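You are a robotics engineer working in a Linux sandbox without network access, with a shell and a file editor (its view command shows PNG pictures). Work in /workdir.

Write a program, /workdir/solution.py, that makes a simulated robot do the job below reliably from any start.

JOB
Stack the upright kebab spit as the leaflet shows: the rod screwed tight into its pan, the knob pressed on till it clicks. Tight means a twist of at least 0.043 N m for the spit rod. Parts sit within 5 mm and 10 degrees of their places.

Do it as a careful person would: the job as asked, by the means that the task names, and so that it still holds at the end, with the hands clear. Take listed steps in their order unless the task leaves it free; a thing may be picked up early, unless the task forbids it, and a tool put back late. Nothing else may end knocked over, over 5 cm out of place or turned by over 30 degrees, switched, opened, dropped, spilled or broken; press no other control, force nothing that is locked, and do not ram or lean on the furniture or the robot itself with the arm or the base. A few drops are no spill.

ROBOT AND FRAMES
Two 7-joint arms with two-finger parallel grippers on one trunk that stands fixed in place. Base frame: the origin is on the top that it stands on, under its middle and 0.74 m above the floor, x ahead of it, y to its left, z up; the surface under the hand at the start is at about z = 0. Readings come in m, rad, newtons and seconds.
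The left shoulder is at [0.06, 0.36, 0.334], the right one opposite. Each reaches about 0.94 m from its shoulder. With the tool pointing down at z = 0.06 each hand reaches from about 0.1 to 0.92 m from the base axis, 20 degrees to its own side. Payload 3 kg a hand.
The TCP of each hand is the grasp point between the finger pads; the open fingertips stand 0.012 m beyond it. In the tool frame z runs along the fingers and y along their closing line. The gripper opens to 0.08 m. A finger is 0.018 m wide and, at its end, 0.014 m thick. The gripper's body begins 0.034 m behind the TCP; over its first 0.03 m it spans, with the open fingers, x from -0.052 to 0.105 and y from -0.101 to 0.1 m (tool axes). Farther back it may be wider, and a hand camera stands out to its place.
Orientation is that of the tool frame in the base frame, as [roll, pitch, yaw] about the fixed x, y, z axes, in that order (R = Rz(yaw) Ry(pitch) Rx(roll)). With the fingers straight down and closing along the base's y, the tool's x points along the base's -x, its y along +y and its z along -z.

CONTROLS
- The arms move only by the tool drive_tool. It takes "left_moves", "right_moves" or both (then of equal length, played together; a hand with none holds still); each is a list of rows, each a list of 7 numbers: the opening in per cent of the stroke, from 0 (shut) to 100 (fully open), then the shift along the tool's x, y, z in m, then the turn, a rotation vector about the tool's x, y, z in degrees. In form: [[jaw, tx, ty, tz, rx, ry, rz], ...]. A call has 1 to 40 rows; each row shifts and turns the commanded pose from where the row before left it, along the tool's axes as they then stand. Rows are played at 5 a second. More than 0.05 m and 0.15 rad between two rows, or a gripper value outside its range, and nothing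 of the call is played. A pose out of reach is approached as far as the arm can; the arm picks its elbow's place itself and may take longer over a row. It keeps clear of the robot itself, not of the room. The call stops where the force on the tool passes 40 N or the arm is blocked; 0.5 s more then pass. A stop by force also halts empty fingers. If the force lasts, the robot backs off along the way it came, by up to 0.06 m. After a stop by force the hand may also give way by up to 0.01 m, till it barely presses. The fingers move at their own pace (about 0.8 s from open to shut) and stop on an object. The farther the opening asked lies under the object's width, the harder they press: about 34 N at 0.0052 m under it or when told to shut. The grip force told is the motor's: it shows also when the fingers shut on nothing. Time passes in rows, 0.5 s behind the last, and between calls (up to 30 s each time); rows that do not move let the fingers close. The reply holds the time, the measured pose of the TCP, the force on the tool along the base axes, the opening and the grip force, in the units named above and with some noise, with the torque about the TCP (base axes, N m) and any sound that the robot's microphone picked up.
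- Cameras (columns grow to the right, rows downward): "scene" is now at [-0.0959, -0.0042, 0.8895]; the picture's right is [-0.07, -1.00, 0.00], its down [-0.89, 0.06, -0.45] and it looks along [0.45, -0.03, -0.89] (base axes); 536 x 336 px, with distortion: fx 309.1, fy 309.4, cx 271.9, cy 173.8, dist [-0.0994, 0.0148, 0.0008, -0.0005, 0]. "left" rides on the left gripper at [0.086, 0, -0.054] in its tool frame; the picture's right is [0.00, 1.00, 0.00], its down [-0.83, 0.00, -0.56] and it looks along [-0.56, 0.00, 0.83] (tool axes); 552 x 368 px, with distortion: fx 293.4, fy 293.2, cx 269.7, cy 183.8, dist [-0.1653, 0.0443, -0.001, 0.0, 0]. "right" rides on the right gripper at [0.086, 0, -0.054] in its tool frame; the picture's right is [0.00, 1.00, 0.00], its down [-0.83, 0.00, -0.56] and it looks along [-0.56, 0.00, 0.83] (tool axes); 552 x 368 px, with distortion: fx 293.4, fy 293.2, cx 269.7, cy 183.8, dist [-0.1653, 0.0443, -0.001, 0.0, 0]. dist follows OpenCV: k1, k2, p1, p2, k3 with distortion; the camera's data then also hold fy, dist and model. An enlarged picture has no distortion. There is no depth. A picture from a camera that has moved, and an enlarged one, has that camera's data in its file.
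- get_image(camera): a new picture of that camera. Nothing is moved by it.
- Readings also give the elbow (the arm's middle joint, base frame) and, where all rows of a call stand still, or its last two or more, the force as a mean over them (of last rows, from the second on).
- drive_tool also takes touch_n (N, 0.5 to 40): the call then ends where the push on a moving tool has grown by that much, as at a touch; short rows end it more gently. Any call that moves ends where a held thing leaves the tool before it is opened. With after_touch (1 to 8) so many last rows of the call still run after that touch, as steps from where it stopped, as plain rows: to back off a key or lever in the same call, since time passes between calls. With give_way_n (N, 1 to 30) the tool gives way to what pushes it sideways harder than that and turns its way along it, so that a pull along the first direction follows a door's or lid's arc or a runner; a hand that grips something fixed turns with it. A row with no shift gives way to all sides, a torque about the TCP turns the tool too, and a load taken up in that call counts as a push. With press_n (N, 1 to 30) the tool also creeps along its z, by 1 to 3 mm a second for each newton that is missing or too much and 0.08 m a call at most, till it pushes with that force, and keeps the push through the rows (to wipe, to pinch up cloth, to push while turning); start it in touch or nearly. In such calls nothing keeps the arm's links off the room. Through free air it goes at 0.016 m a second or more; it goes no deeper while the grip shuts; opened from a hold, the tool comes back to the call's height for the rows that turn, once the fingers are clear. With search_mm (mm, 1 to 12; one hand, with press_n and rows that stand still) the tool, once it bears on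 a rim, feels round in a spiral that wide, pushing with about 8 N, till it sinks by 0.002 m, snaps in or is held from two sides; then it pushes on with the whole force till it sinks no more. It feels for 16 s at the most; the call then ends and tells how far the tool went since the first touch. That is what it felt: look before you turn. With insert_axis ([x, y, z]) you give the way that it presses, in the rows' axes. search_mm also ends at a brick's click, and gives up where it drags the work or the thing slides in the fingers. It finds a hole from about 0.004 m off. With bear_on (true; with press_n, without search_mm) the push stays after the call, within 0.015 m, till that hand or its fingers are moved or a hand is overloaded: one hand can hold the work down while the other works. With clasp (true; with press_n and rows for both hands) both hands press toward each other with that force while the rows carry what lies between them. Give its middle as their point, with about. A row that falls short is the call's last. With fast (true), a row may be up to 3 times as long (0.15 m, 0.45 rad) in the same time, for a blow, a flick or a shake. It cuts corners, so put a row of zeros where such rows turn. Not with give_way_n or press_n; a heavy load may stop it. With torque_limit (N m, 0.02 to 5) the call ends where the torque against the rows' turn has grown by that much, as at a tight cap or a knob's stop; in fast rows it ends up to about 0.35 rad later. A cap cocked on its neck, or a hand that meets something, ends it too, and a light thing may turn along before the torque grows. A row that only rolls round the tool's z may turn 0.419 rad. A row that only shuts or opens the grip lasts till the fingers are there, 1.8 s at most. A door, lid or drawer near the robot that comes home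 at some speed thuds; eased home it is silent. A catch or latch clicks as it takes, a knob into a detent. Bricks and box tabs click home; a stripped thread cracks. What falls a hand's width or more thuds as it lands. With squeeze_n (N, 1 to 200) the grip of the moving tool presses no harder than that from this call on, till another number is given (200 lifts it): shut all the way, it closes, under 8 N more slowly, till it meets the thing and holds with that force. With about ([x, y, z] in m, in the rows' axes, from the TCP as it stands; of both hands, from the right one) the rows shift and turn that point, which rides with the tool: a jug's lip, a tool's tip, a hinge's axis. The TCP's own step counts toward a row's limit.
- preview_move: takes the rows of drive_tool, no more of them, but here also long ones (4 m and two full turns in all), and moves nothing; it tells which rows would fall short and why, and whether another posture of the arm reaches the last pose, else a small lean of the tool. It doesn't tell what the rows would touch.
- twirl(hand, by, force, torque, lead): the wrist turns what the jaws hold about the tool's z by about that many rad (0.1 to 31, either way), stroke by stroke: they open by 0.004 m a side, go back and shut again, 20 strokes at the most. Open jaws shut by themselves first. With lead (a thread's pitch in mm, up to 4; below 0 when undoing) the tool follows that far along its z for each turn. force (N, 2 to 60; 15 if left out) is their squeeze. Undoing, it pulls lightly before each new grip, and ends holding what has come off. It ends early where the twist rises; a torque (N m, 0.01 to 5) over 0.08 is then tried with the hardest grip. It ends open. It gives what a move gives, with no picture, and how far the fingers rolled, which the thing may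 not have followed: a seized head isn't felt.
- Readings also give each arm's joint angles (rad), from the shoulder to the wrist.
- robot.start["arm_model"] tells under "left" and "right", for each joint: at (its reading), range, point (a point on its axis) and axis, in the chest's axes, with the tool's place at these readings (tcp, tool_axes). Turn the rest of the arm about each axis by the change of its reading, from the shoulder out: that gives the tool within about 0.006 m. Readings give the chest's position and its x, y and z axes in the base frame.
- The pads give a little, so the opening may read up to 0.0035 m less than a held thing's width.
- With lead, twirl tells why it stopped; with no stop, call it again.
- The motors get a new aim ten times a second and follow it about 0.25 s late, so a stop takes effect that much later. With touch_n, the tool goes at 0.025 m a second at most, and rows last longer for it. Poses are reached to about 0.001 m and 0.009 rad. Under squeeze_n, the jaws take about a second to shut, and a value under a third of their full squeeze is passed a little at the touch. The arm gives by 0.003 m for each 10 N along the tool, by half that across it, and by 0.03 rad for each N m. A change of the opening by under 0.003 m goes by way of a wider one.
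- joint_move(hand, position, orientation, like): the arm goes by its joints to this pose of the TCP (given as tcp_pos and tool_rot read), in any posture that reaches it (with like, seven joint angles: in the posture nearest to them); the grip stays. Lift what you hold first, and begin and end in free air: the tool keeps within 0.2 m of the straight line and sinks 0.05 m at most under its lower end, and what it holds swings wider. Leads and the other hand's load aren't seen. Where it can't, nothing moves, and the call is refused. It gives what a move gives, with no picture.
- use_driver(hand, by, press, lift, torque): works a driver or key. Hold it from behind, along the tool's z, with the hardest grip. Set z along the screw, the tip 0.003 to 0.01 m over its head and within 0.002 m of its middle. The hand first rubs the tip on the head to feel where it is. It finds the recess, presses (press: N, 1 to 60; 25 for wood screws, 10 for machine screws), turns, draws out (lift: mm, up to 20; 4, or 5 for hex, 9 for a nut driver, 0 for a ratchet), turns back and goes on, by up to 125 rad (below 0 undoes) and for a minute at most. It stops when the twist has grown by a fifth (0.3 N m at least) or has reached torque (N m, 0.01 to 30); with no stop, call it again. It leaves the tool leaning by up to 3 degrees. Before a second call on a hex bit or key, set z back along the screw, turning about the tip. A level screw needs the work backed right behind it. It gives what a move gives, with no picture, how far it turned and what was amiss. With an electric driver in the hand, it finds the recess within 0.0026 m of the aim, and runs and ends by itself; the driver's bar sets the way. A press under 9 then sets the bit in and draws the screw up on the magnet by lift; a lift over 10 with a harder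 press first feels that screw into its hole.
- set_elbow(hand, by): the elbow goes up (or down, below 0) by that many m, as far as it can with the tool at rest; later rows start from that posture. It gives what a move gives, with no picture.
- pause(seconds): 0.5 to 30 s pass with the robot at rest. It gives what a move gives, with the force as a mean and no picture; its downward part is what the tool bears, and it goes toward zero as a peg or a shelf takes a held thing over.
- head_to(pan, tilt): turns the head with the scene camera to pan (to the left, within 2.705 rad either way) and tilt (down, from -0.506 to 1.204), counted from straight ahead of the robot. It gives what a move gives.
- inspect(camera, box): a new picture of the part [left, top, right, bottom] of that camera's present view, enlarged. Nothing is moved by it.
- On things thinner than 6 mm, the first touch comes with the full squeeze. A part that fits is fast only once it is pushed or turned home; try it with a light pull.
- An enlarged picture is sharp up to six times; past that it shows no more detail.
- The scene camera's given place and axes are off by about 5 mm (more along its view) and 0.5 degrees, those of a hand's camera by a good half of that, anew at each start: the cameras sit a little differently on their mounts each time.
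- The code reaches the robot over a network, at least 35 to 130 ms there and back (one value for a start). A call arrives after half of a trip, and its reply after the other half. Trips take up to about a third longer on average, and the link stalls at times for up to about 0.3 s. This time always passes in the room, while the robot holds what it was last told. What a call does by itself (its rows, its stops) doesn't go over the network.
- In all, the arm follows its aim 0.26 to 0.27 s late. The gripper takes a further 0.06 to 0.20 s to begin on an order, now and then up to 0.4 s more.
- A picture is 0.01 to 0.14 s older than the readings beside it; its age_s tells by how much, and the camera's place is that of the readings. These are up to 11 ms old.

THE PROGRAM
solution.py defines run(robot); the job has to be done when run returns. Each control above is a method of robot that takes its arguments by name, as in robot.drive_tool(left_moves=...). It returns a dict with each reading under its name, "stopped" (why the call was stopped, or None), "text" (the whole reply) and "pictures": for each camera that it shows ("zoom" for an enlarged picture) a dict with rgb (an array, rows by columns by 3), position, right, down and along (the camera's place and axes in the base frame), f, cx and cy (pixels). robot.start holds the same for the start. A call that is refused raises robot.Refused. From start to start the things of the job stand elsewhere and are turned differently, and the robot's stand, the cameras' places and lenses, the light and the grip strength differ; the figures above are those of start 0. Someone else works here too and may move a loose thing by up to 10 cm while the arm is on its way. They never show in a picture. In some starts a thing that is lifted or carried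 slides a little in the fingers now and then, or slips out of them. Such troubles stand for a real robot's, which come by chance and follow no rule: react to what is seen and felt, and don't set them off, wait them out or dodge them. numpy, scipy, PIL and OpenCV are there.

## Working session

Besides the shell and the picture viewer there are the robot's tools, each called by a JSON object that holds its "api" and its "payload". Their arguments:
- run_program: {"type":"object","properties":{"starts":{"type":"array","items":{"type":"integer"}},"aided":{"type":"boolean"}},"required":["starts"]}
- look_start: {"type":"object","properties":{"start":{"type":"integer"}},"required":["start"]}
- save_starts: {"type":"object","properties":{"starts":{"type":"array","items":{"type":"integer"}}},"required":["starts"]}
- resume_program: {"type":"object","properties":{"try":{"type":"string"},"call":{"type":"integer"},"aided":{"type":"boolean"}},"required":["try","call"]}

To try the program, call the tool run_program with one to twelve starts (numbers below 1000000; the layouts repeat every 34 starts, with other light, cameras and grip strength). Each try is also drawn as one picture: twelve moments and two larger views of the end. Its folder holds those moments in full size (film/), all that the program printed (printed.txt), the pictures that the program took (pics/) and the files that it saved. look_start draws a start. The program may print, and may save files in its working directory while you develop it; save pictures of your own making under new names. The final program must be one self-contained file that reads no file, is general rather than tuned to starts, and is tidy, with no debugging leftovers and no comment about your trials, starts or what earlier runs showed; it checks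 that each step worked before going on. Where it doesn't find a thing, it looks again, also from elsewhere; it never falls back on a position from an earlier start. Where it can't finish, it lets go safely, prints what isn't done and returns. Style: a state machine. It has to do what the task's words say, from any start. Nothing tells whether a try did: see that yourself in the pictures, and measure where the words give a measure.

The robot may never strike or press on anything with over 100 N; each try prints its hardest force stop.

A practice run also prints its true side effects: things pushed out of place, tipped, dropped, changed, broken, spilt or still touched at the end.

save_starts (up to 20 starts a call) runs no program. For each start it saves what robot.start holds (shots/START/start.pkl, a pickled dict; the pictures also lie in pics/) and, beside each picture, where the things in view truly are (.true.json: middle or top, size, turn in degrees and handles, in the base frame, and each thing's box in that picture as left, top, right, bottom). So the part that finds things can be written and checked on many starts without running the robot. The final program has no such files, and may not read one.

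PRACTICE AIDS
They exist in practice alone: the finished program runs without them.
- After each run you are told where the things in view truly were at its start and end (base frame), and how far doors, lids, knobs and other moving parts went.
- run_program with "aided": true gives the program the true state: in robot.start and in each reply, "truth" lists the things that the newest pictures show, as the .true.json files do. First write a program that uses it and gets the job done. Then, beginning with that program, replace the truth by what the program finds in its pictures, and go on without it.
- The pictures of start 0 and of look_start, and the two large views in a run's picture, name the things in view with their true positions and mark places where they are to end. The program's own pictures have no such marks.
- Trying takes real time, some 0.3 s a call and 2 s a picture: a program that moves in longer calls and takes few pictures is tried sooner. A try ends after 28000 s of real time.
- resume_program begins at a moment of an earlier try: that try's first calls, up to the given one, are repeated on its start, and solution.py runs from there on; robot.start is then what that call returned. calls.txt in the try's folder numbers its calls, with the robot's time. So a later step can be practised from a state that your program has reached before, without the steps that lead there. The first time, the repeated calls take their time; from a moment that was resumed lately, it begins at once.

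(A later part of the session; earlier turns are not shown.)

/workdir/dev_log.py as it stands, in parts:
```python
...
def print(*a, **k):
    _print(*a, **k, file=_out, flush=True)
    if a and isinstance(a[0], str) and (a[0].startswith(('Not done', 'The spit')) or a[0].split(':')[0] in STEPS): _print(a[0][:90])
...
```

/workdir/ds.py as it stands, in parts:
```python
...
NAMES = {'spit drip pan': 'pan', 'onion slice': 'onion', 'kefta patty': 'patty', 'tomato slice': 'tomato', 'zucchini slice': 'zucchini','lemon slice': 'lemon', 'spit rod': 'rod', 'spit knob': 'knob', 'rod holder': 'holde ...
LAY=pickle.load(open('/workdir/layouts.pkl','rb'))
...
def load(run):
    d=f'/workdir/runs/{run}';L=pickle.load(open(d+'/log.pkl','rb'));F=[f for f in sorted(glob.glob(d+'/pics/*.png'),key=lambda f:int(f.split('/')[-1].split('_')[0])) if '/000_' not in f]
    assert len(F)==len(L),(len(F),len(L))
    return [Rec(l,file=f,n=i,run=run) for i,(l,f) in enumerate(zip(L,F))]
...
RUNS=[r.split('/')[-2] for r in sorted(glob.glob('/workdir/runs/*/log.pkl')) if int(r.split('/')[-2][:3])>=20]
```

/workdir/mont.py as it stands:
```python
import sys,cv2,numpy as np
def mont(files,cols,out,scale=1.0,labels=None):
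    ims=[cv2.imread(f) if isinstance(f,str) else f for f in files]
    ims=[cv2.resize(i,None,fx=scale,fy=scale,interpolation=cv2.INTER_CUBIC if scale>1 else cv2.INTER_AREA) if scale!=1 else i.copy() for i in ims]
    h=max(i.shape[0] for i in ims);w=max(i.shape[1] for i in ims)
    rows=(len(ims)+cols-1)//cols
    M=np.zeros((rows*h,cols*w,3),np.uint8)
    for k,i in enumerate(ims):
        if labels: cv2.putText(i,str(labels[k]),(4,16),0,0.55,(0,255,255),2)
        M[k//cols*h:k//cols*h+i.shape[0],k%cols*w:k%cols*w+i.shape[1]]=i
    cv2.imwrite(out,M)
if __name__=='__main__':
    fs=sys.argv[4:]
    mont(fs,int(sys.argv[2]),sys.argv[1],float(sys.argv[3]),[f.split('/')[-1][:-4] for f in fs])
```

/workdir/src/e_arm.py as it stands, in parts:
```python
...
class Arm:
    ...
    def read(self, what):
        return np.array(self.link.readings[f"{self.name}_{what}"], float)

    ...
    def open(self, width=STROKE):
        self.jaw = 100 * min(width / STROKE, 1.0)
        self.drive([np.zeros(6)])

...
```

```bash
cd /workdir && cat ds.py dev_stub.py shapefit.py t14.py; ls runs; cat runs/020_start0/log.txt | cut -c1-260 | head -70
```

```text
import pickle,glob,sys,json,time
for f in sorted(glob.glob('/workdir/src/[a-f]_*.py')): exec(compile(open(f).read(),f,'exec'))
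from mont import mont
np.set_printoptions(precision=4,suppress=True,linewidth=180)
NAMES = {'spit drip pan': 'pan', 'onion slice': 'onion', 'kefta patty': 'patty', 'tomato slice': 'tomato', 'zucchini slice': 'zucchini','lemon slice': 'lemon', 'spit rod': 'rod', 'spit knob': 'knob', 'rod holder': 'holder'}
LAY=pickle.load(open('/workdir/layouts.pkl','rb'))
import functools
@functools.cache
def cast(run,cam): return colour_cast(dict(rgb=cv2.imread(f'/workdir/runs/{run}/pics/000_{cam}.png')[...,::-1]))
def layout(run): return LAY.get(int(run.split('start')[1])%34)
class Rec(dict):
    __getattr__=dict.get
    def view(s,mount=None):
        pic=dict(s.pic,rgb=cv2.imread(s.file)[...,::-1]);return View(pic,cast(s.run,s.cam),s.tool,np.zeros(6) if mount is None else mount)
    def true(s,kind,near=None):
        c=[t for t in s.truth or [] if NAMES.get(t['name'])==kind]
        if not c: return None
        return min(c,key=lambda t:np.linalg.norm(np.subtract(t['centre'],near)) if near is not None else 0)
def load(run):
    d=f'/workdir/runs/{run}';L=pickle.load(open(d+'/log.pkl','rb'));F=[f for f in sorted(glob.glob(d+'/pics/*.png'),key=lambda f:int(f.split('/')[-1].split('_')[0])) if '/000_' not in f]
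    assert len(F)==len(L),(len(F),len(L))
    return [Rec(l,file=f,n=i,run=run) for i,(l,f) in enumerate(zip(L,F))]
def bgr(v): return np.ascontiguousarray(np.clip(v.image,0,255).astype(np.uint8)[...,::-1])
def dots(im,px,col=(0,255,0),r=1):
    for u in np.reshape(px,(-1,2)):
        if np.isfinite(u).all() and np.abs(u).max()<5000: cv2.circle(im,(int(round(u[0]*8)),int(round(u[1]*8))),r*8,col,-1,cv2.LINE_AA,3)
    return im
RUNS=[r.split('/')[-2] for r in sorted(glob.glob('/workdir/runs/*/log.pkl')) if int(r.split('/')[-2][:3])>=20]


KNOWN = {}; LAYOUT = []
_logged0 = Link.call
def _remember(self, control, **arguments):
    reply = _logged0(self, control, **arguments)
    if control == 'head_to': KNOWN.clear()
    for t in reply.get('truth', []): KNOWN[(t['name'], tuple(t['centre']))] = t
    return reply
Link.call = _remember
def _part(t): return Part(NAMES[t['name']], np.array(t['centre']), UP)
def read_survey(whole, tiles):
    T = list(KNOWN.values())
    if not LAYOUT:
        pc = [t for t in T if 'pan' in t['name']][0]['centre']
        LAYOUT.extend(min(pickle.load(open('/workdir/layouts.pkl', 'rb')).values(), key=lambda L: min(np.linalg.norm(np.subtract(t['centre'], pc)) for t in L if 'pan' in t['name'])))
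    lf = [t for t in LAYOUT if t['name'] == 'leaflet'][0]['centre']
    T += [t for t in LAYOUT if t['name'] == 'rod holder' and not any(u['name'] == t['name'] for u in T)]
    if JOB[0].step == 0: T += [t for t in LAYOUT if t['name'] in NAMES and not any(u['name'] == t['name'] and np.linalg.norm(np.subtract(u['centre'], t['centre'])) < (0.02 if 'patty' in t['name'] else 1) for u in T)]
    parts = [_part(t) for t in T if t['name'] in NAMES]
    pan = [p for p in parts if p.kind == 'pan'][0]
    print([(NAMES[t['name']], t['centre'], t['tilt']) for t in T if t['name'] in NAMES])
    return Room(max(0.53, lf[1] + 0.55), 0.73, lf[0] - 0.0965, (lf[1] - .21, lf[1] + .21)), pan, [p for p in parts if p is not pan and np.linalg.norm(p.centre[:2] - pan.centre[:2]) > 0.015]
def fit_part(views, guess):
    c = [t for t in TRUTH[0] if NAMES.get(t['name']) == guess.kind]
    if not c: raise Retry('not seen')
    t = min(c, key=lambda t: np.linalg.norm(t['centre'] - guess.centre)); d = t['centre'] - guess.centre
    if np.linalg.norm(d) > 0.003 or t['tilt'] > 2: print('   FIT', guess.kind, t['centre'], 'tilt', t['tilt'], 'off', d)
    if np.linalg.norm(d) > 0.03: raise Retry('moved')
    return _part(t)
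fit_pan = fit_part
def fit_held(view, guess):
    p = fit_part([view], guess); return Part(p.kind, p.centre, guess.axis)
TROUBLES_PER_STEP = 2
exec(open('ds.py').read())
import scipy.sparse as sp, scipy.sparse.linalg as sla
def draw(v,part,gain=1):
    im=np.clip(bgr(v)*float(gain),0,255).astype(np.uint8)
    for sort in OUTLINES[part.kind]:
        e=Edge(v,part,.001,sort); dots(im,v.project(part.place(e.points)),(0,255,0)); dots(im,e.found[e.weights>.5],(255,0,255))
    return im
def joint(items,mounts,free,spread,its=4,free_mounts=True,reach=(.002,.0015,.001,.001,.001,.001)):
    """items: [dict(part, views=[(view,mountkey)], guess)], free: list of (kind,sort,ring,0|1,sigma)"""
    keys=list(mounts); base={f:OUTLINES[f[0]][f[1]][f[2]][f[3]] for f in free}
    for it in range(its):
        n=6*len(items)+6*len(keys)+len(free); H=np.zeros((n,n)); g=np.zeros(n); stats={}
        for i,I in enumerate(items):
            p=I['part']
            for v,mk in I['views']:
                v.mount(mounts[mk])
                for sort in OUTLINES[p.kind]:
                    e=Edge(v,p,reach[it],sort); r=e.misses(p); J=[];idx=[]
                    for k in range(6):
                        d=np.eye(6)[k]*1e-5; J.append((e.misses(p.moved(d))-r)/1e-5); idx.append(6*i+k)
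                        if free_mounts:
                            v.mount(mounts[mk]+d); J.append((e.misses(p)-r)/1e-5); v.mount(mounts[mk]); idx.append(6*len(items)+6*keys.index(mk)+k)
                    hs=[h for h,_ in OUTLINES[p.kind][sort]]; P0=e.points.copy()
                    for k,f in enumerate(free):
                        if f[:2]!=(p.kind,sort): continue
                        w=np.interp(P0[:,2],hs,np.eye(len(hs))[f[2]])[:,None]
                        e.points=P0+1e-5*w*(unit(P0*[1,1,0]) if f[3] else UP); J.append((e.misses(p)-r)/1e-5); idx.append(n-len(free)+k)
                    J=np.array(J).T; s=.0006 if p.kind=='patty' else .0003; w=e.weights/(s*s+r*r)*12/len(r)
                    H[np.ix_(idx,idx)]+=J.T@(J*w[:,None]); g[idx]+=J.T@(w*r); stats.setdefault((p.kind,sort),[]).append(np.abs(r[e.weights>.5]))
            sg=np.maximum(I.get('spread',spread),1e-6); d=np.append(p.centre-I['guess'].centre,Rotation.from_matrix(p.frame@I['guess'].frame.T).as_rotvec())
            H[range(6*i,6*i+6),range(6*i,6*i+6)]+=1/sg**2; g[6*i:6*i+6]+=d/sg**2
        for j,k in enumerate(keys):
            o=6*len(items)+6*j; sg=np.array([.003]*3+[.005]*3); H[range(o,o+6),range(o,o+6)]+=1/sg**2; g[o:o+6]+=mounts[k]/sg**2*free_mounts
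        for k,f in enumerate(free):
            o=n-len(free)+k; H[o,o]+=1/f[4]**2; g[o]+=(OUTLINES[f[0]][f[1]][f[2]][f[3]]-base[f])/f[4]**2
        x=-np.linalg.solve(H,g)
        for i,I in enumerate(items): I['part']=I['part'].moved(x[6*i:6*i+6])
        for j,k in enumerate(keys): mounts[k]=mounts[k]+x[6*len(items)+6*j:][:6]
        for k,f in enumerate(free):
            ring=list(OUTLINES[f[0]][f[1]][f[2]]); ring[f[3]]+=x[n-len(free)+k]; OUTLINES[f[0]][f[1]][f[2]]=tuple(ring)
    for k in {f[0] for f in free}: print(k,{s:[(round(float(h),5),round(float(r),5)) for h,r in v] for s,v in OUTLINES[k].items()})
    print({k:round(float(np.median(np.concatenate(v)))*1000,3) for k,v in stats.items()})
exec(open('ds.py').read())
for run in RUNS:
    R=load(run)
    if not R: continue
    S=list(itertools.takewhile(lambda r:r.state=='survey',R))
    t0=time.time();room=read_room(S[0].view()); T=find_things([r.view() for r in S[1:]],room,list(SHAPES.keys()-{'rod'}))
    L=layout(run); lf=[t for t in L if t['name']=='leaflet'][0]['centre']
    out=f"{run[9:]} wall {room.side_wall-lf[1]:.3f} back {room.back_wall:.3f} lf {room.leaflet_front-lf[0]+.0965:+.3f} {np.mean(room.leaflet_sides)-lf[1]:+.3f} |"
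    used=set()
    for t in L:
        k=NAMES.get(t['name'])
        if k in(None,'rod'): continue
        c=[(np.linalg.norm((p.centre-t['centre'])[:2]),i) for i,(s,p) in enumerate(T) if p.kind==k]
        if c and min(c)[0]<.03: used.add(min(c)[1]); out+=f" {k[:3]} {T[min(c)[1]][0]:.2f}"
        else: out+=f" {k.upper()}-MISSED{t['centre']}"
    out+=' | extra '+' '.join(f"{p.kind} {s:.2f} {p.centre[:2].round(2)}" for i,(s,p) in enumerate(T) if i not in used and (p.kind!='knob' or s>.7))
    print(out)
print(time.time()-t0)
002_start1
003_start0
004_start0
005_start0
006_start0
007_start0
008_start0
009_start0
010_start0
011_start0
012_start12
013_start0
014_start0
015_start0
016_start0
017_start0
018_start0
019_start0
020_start0
020_start1
020_start2
020_start3
020_start5
020_start7
021_start42
021_start43
021_start44
021_start45
021_start46
021_start47
021_start48
021_start49
021_start50
021_start51
021_start52
021_start53
[('pan', [0.264, -0.046, 0.01], 0), ('onion', [0.494, -0.321, 0.007], 0), ('patty', [0.222, 0.302, 0.009], 0), ('tomato', [0.236, -0.327, 0.014], 0), ('patty', [0.456, 0.171, 0.017], 0), ('zucchini', [0.365, -0.398, 0.007], 0), ('patty', [0.428, 0.024, 0.009],
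8s survey rod left pics=7 cpu=0.2
51s calibrate rod right pics=23 cpu=1.8
71s grasp rod right pics=26 cpu=0.4
74s carry rod right pics=28 cpu=0.2
    [seat_rod] drive_tool t=78.9 p=[ 0.2641 -0.0463  0.1268] F=[ 0.4 -0.7  0.9] w=0.0073 stopped in row 7 (right hand): the force on the tool changed by as much as was asked; the commanded pose now l []
82s seat_rod rod right pics=30 cpu=0.0
    [screw_rod] twirl t=138.2 p=[ 0.2642 -0.0468  0.1248] F=[-0.5 -0.1  0.2] w=0.0146  ['fingers rolled: 12.008', 'strokes: 6']
    [screw_rod] twirl t=180.7 p=[ 0.2637 -0.0464  0.121 ] F=[-0.9  0.1  0.2] w=0.0144  ['fingers rolled: 12.008', 'strokes: 5']
    [screw_rod] twirl t=229.7 p=[ 0.2641 -0.0465  0.1183] F=[0.7 0.4 0.4] w=0.0144  ['fingers rolled: 12.008', 'strokes: 5']
    [screw_rod] twirl t=254.8 p=[ 0.2638 -0.0464  0.1174] F=[-0.2 -0.3  0.8] w=0.0142 the twist at the wrist rose to the torque asked for ['fingers rolled: 1.553', 'strokes: 3']
    [screw_rod] drive_tool t=259.6 p=[ 0.2637 -0.0463  0.1173] F=[0.4 0.1 0.8] w=0.0073 stopped in row 3 (right hand): the torque grew by the amount asked; the commanded pose is now the measured one []
263s screw_rod rod right pics=31 cpu=0.9
263s verify onion right pics=32 cpu=0.0
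282s grasp onion right pics=35 cpu=0.6
285s carry onion right pics=37 cpu=0.2
294s thread_slice onion right pics=38 cpu=0.0
294s verify patty right pics=39 cpu=0.0
    [grasp] drive_tool t=306.3 p=[0.2222 0.3019 0.0199] F=[-0.4 -0.4  0.8] w=0.0783 stopped in row 15 (right hand): the force on the tool changed by as much as was asked; the commanded pose now  []
312s grasp patty right pics=42 cpu=0.6
315s carry patty right pics=44 cpu=0.2
324s thread_slice patty right pics=45 cpu=0.0
324s verify tomato right pics=46 cpu=0.0
    REFUSED examine joint_move was refused: it found no way there; nothing moved [0.2479124615088631, -0.31787602893193967, 0.10835762078787822]
    REFUSED examine joint_move was refused: it found no way there; nothing moved [0.2479124615088631, -0.31787602893193967, 0.10835762078787822]
    REFUSED grasp joint_move was refused: it found no way there; nothing moved [0.23599999999999996, -0.3269999999999999, 0.09199999999999997]
    REFUSED grasp joint_move was refused: it found no way there; nothing moved [0.23599999999999996, -0.3269999999999999, 0.09199999999999997]
356s grasp tomato left pics=49 cpu=0.3
362s carry tomato left pics=51 cpu=0.3
    [thread_slice] drive_tool t=366.1 p=[ 0.265  -0.0473  0.1382] F=[-1.4  0.1  0. ] w=0.0534 stopped in row 8 (left hand): the force on the tool changed by as much as was asked; the commanded pose now li []
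370s thread_slice tomato left pics=52 cpu=0.0
370s verify patty left pics=53 cpu=0.0
388s grasp patty left pics=56 cpu=0.5
390s carry patty left pics=58 cpu=0.3
399s thread_slice patty left pics=59 cpu=0.0
399s verify zucchini left pics=60 cpu=0.0
    [grasp] drive_tool t=414.4 p=[ 0.3659 -0.3967  0.0215] F=[-0.8  0.1  0.3] w=0.0701 stopped in row 15 (left hand): the force on the tool changed by as much as was asked; the commanded pose now l []
420s grasp zucchini left pics=63 cpu=0.5
423s carry zucchini left pics=65 cpu=0.2
432s thread_slice zucchini left pics=66 cpu=0.0
432s verify patty left pics=67 cpu=0.0
451s grasp patty left pics=70 cpu=0.8
454s carry patty left pics=72 cpu=0.3
463s thread_slice patty left pics=73 cpu=0.0
463s verify lemon left pics=74 cpu=0.0
482s grasp lemon left pics=77 cpu=0.9
484s carry lemon left pics=79 cpu=0.3
493s thread_slice lemon left pics=80 cpu=0.0
493s verify knob left pics=81 cpu=0.0
509s grasp knob left pics=84 cpu=0.4
511s carry knob left pics=86 cpu=0.2
    [press_knob] drive_tool t=516.0 p=[ 0.2642 -0.0467  0.1495] F=[0.1 0.7 0.2] w=0.0262 stopped in row 11 (left hand): the force on the tool changed by as much as was asked; the commanded pose now l ['heard: snap']
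519s press_knob knob left pics=87 cpu=0.0
519s verify knob left pics=88 cpu=0.0
The spit is stacked.
523s finish knob left pics=88 cpu=0.0
```

```bash
cd /workdir && cat t21.py t23.py t24.py t25.py | head -200; cat mont.py
```

```text
__name__='x';exec(open('t20.py').read())
def held_guess(H):
    c,a=H.held; c=c*[1,0,1]; a=unit(a*[1,0,1]); p=Part(H.kind,c,np.stack([np.cross([0,1,0],a),[0,1,0],a],1)); return p.out_of(*H.tool)
if 'run' in sys.argv:
 ims=[]
 for kind in sys.argv[1].split(','):
  items=[];hs=[]
  for run,G,H in groups([kind]):
    V=[r.view(M[run,r.cam]) for r in G]; t=G[2].true(kind,G[2].part[0])
    p,sup=locate(V,kind,np.array(t['centre']))
    if p is None or sup.min()<.4: continue
    if t['tilt']==0:
        g=Part.standing(kind,p.centre,t['foot_top_z'][0]); items.append(dict(part=g,guess=g,views=[(v,(run,G[0].cam)) for v in V],spread=[.01,.01,.0004,0,0,0]))
    if H and H.held:
        v=H.view(M[run,H.cam]); g=held_guess(H); p,_,sup=fit([v],g,[.003,.002,.003,.15,.15,0],axes=H.tool[1])
        items.append(dict(part=p,guess=g,views=[(v,(run,H.cam))],spread=[.002,.002,.002,.15,.15,0],tool=H.tool,sup=sup,H=H,tilt=t['tilt'])); hs.append(items[-1])
  O=OUTLINES[kind]; free=[(kind,s,i,1,.002) for s in O for i in range(len(O[s]))]+[(kind,s,0,0,.001) for s in O if s!='silhouette']
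  if kind=='knob': free+=[(kind,'silhouette',2,0,.001)]
  joint(items,dict(M),free,None,its=5,free_mounts=False)
  for I in hs[:6]:
    d=I['tool'][1].T@(I['part'].centre-I['guess'].centre); a=I['tool'][1].T@(I['part'].axis-I['guess'].axis); print('   ',I['H'].run[9:],(d*1000).round(1),np.degrees(a[:2]).round(1),I['tilt'],I['sup'].ravel().round(2))
  for I in hs[2:4]:
    v=I['views'][0][0]; ims.append(cv2.resize(draw(v,I['part'])[50:350,80:470],None,fx=1,fy=1))
 mont(ims,4,'tmp/a.png',.9)
exec(open('shapefit.py').read())
M=pickle.load(open('tmp/mounts.pkl','rb'))
A=[];B=[];C=[]
for run in RUNS[:6]:
    R=load(run); H=[r for r in R if r.state=='carry' and r.kind=='rod' and r.control=='inspect'][0]; S=[r for r in R if r.state=='seat_rod']
    def rod(H):
        c,a=H.held; c=c*[1,0,1]; a=unit(a*[1,0,1]); return Part('rod',c,np.stack([np.cross([0,1,0],a),[0,1,0],a],1)).out_of(*H.tool)
    v=H.view(M[run,H.cam]); im=bgr(v); p=rod(H); dots(im,v.project(np.array([p.at(h) for h in(0,.011,.121,.138)]))+[28,0]); A.append(im[:,126:426])
    for L,s in zip((B,C),S):
        v=s.view(M[run,s.cam]); im=np.clip(bgr(v)*1.5,0,255).astype(np.uint8); p=rod(s); dots(im,v.project(np.array([p.at(h) for h in(0,.011)]))+[38,0]); L.append(im[100:,126:426])
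cv2.imwrite('tmp/a.png',np.vstack([np.hstack(x) for x in (A,B,C)]))
import sys; sys.argv=sys.argv[:1]; exec(open('t21.py').read())
rng=np.random.default_rng(0); SP=[.004,.002,.004,.15,.2,0]
for kind in SLICES+('knob',):
    good=[];bad=[];n=0;ok=0;worst=[]
    for run,G,H in groups([kind]):
        if not(H and H.held): continue
        v=H.view(M[run,H.cam]); g=held_guess(H); ax=H.tool[1]; res=[]
        for i in range(9):
            d=rng.uniform(-1,1,6)*[.007,.001,.007,.1,.25,0]*(i>0); gg=g.moved((d.reshape(2,3)@ax.T).ravel())
            p,_,sup=fit([v],gg,SP,axes=ax,**({} if i else dict(reaches=(.003,.002,.001,.001)))); res.append((sup.mean(),p))
        best=max(res,key=lambda r:r[0]); tr=H.true(kind,g.centre)
        e=[np.linalg.norm((p.at(0)-best[1].at(0))[:2]) for s,p in res]
        good+=[s for (s,p),x in zip(res,e) if x<.0007]; bad+=[(s,best[0]-s,x) for (s,p),x in zip(res,e) if x>=.0007]; worst.append(np.abs(best[1].centre-tr['centre']).max())
    print(kind,'good',len(good),np.percentile(good,[0,50]).round(2),'bad',np.round(np.array(bad)*[1,1,1000],2).tolist()[:14],'vs truth',round(max(worst)*1000,1))
import sys; sys.argv=sys.argv[:1]; exec(open('t21.py').read())
SP=[.004,.002,.004,.15,.2,0]; ims=[]
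for run,G,H in groups(['knob']):
    if not(H and H.held): continue
    v=H.view(M[run,H.cam]); g=held_guess(H); ax=H.tool[1]; res=[]
    for i,d in enumerate([[0]*6,[0]*6,[0,0,.005,0,0,0],[0,0,-.005,0,0,0],[.005,0,0,0,0,0],[-.005,0,0,0,0,0],[0,0,0,0,.2,0],[0,0,0,0,-.2,0]]):
        gg=g.moved((np.reshape(d,(2,3))@ax.T).ravel())
        p,_,sup=fit([v],gg,SP,axes=ax,**({} if i else dict(reaches=(.003,.002,.001,.001)))); res.append((sup.mean(),p))
    best=max(res,key=lambda r:r[0]); print(run,[(round(float(s),2),round(float(np.linalg.norm(p.centre-g.centre))*1000,1)) for s,p in res])
    im=draw(v,best[1])[60:,126:426]; pa=(v.paint('knob',v.image)*255).astype(np.uint8)[60:,126:426]
    ims.append(np.vstack([im,cv2.cvtColor(pa,cv2.COLOR_GRAY2BGR)]))
cv2.imwrite('tmp/a.png',np.hstack(ims))
import sys,cv2,numpy as np
def mont(files,cols,out,scale=1.0,labels=None):
    ims=[cv2.imread(f) if isinstance(f,str) else f for f in files]
    ims=[cv2.resize(i,None,fx=scale,fy=scale,interpolation=cv2.INTER_CUBIC if scale>1 else cv2.INTER_AREA) if scale!=1 else i.copy() for i in ims]
    h=max(i.shape[0] for i in ims);w=max(i.shape[1] for i in ims)
    rows=(len(ims)+cols-1)//cols
    M=np.zeros((rows*h,cols*w,3),np.uint8)
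    for k,i in enumerate(ims):
        if labels: cv2.putText(i,str(labels[k]),(4,16),0,0.55,(0,255,255),2)
        M[k//cols*h:k//cols*h+i.shape[0],k%cols*w:k%cols*w+i.shape[1]]=i
    cv2.imwrite(out,M)
if __name__=='__main__':
    fs=sys.argv[4:]
    mont(fs,int(sys.argv[2]),sys.argv[1],float(sys.argv[3]),[f.split('/')[-1][:-4] for f in fs])
```

View /workdir/start0/pics/000_scene.png

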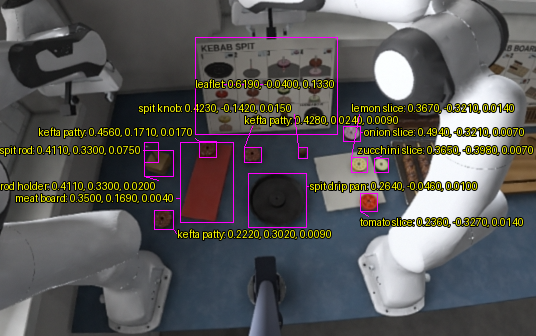

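```bash
cd /workdir && cat > t26.py <<'E'
exec(open('ds.py').read())
R=load('020_start1')
S=[r for r in R if r.state in('carry','seat_rod','screw_rod','verify','thread_slice','press_knob') and r.step in(0,1,4,8)]
mont([r.file for r in S],5,'tmp/a.png',.62,[f'{r.n} {r.state} {r.kind}' for r in S])
E
python3 t26.py
```

```text
(no output)
```

View /workdir/tmp/a.png

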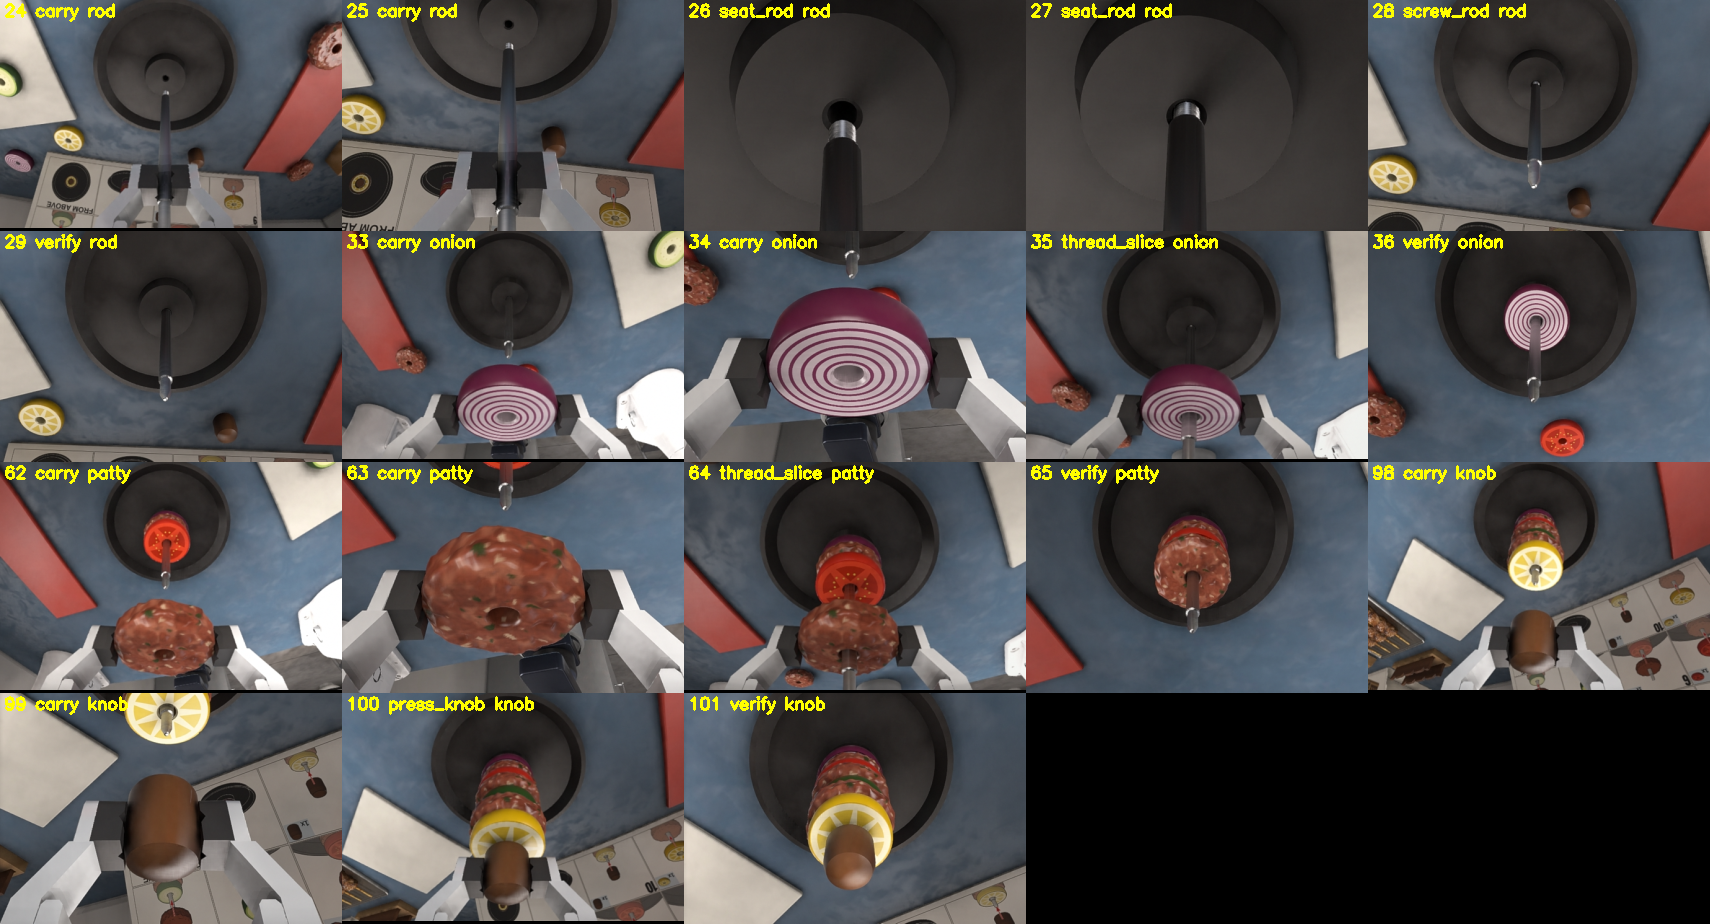

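```bash
cd /workdir && cat > t26.py <<'E'
exec(open('ds.py').read())
ims=[];lab=[]
for run in RUNS:
    R=load(run)
    if R: ims.append(R[0].file);lab.append(run)
mont(ims[:16],4,'tmp/a.png',.8,lab)
for k,L in LAY.items():
    print(k,[(t['name'],t['centre']) for t in L if t['name'] in('spit drip pan','rod holder')],[t['name'] for t in L if t['name'] not in NAMES and t['name'] not in('leaflet','meat board')])
E
python3 t26.py
```

```text
0 [('spit drip pan', [0.264, -0.046, 0.01]), ('rod holder', [0.411, 0.33, 0.02])] []
1 [('spit drip pan', [0.339, -0.057, 0.01]), ('rod holder', [0.43, 0.334, 0.02])] ['vegetable board']
2 [('spit drip pan', [0.355, 0.097, 0.01]), ('rod holder', [0.433, 0.406, 0.02])] ['vegetable board']
3 [('spit drip pan', [0.248, 0.053, 0.01]), ('rod holder', [0.289, 0.388, 0.02])] []
4 [('spit drip pan', [0.347, 0.041, 0.01]), ('rod holder', [0.282, 0.361, 0.02])] []
5 [('spit drip pan', [0.297, -0.011, 0.01]), ('rod holder', [0.302, 0.355, 0.02])] []
6 [('spit drip pan', [0.228, 0.03, 0.01]), ('rod holder', [0.314, 0.43, 0.02])] ['vegetable board']
7 [('spit drip pan', [0.287, -0.045, 0.01]), ('rod holder', [0.314, 0.339, 0.02])] ['vegetable board']
8 [('spit drip pan', [0.275, -0.016, 0.01]), ('rod holder', [0.278, 0.285, 0.02])] []
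9 [('spit drip pan', [0.329, 0.177, 0.01]), ('rod holder', [0.345, 0.519, 0.02])] ['vegetable board']
10 [('spit drip pan', [0.324, -0.02, 0.01]), ('rod holder', [0.243, 0.322, 0.02])] []
11 [('spit drip pan', [0.394, 0.109, 0.01]), ('rod holder', [0.413, 0.409, 0.02])] ['vegetable board']
12 [('spit drip pan', [0.36, 0.045, 0.01]), ('rod holder', [0.254, 0.387, 0.02])] ['vegetable board']
13 [('spit drip pan', [0.26, -0.023, 0.01]), ('rod holder', [0.432, 0.288, 0.02])] ['vegetable board']
14 [('spit drip pan', [0.231, -0.058, 0.01]), ('rod holder', [0.351, 0.329, 0.02])] []
15 [('spit drip pan', [0.28, 0.039, 0.01]), ('rod holder', [0.298, 0.417, 0.02])] ['vegetable board']
16 [('spit drip pan', [0.299, 0.016, 0.01]), ('rod holder', [0.391, 0.347, 0.02])] []
17 [('spit drip pan', [0.364, 0.011, 0.01]), ('rod holder', [0.349, 0.31, 0.02])] []
18 [('spit drip pan', [0.3, 0.002, 0.01]), ('rod holder', [0.361, 0.317, 0.02])] []
19 [('spit drip pan', [0.357, -0.024, 0.01]), ('rod holder', [0.3, 0.31, 0.02])] []
```

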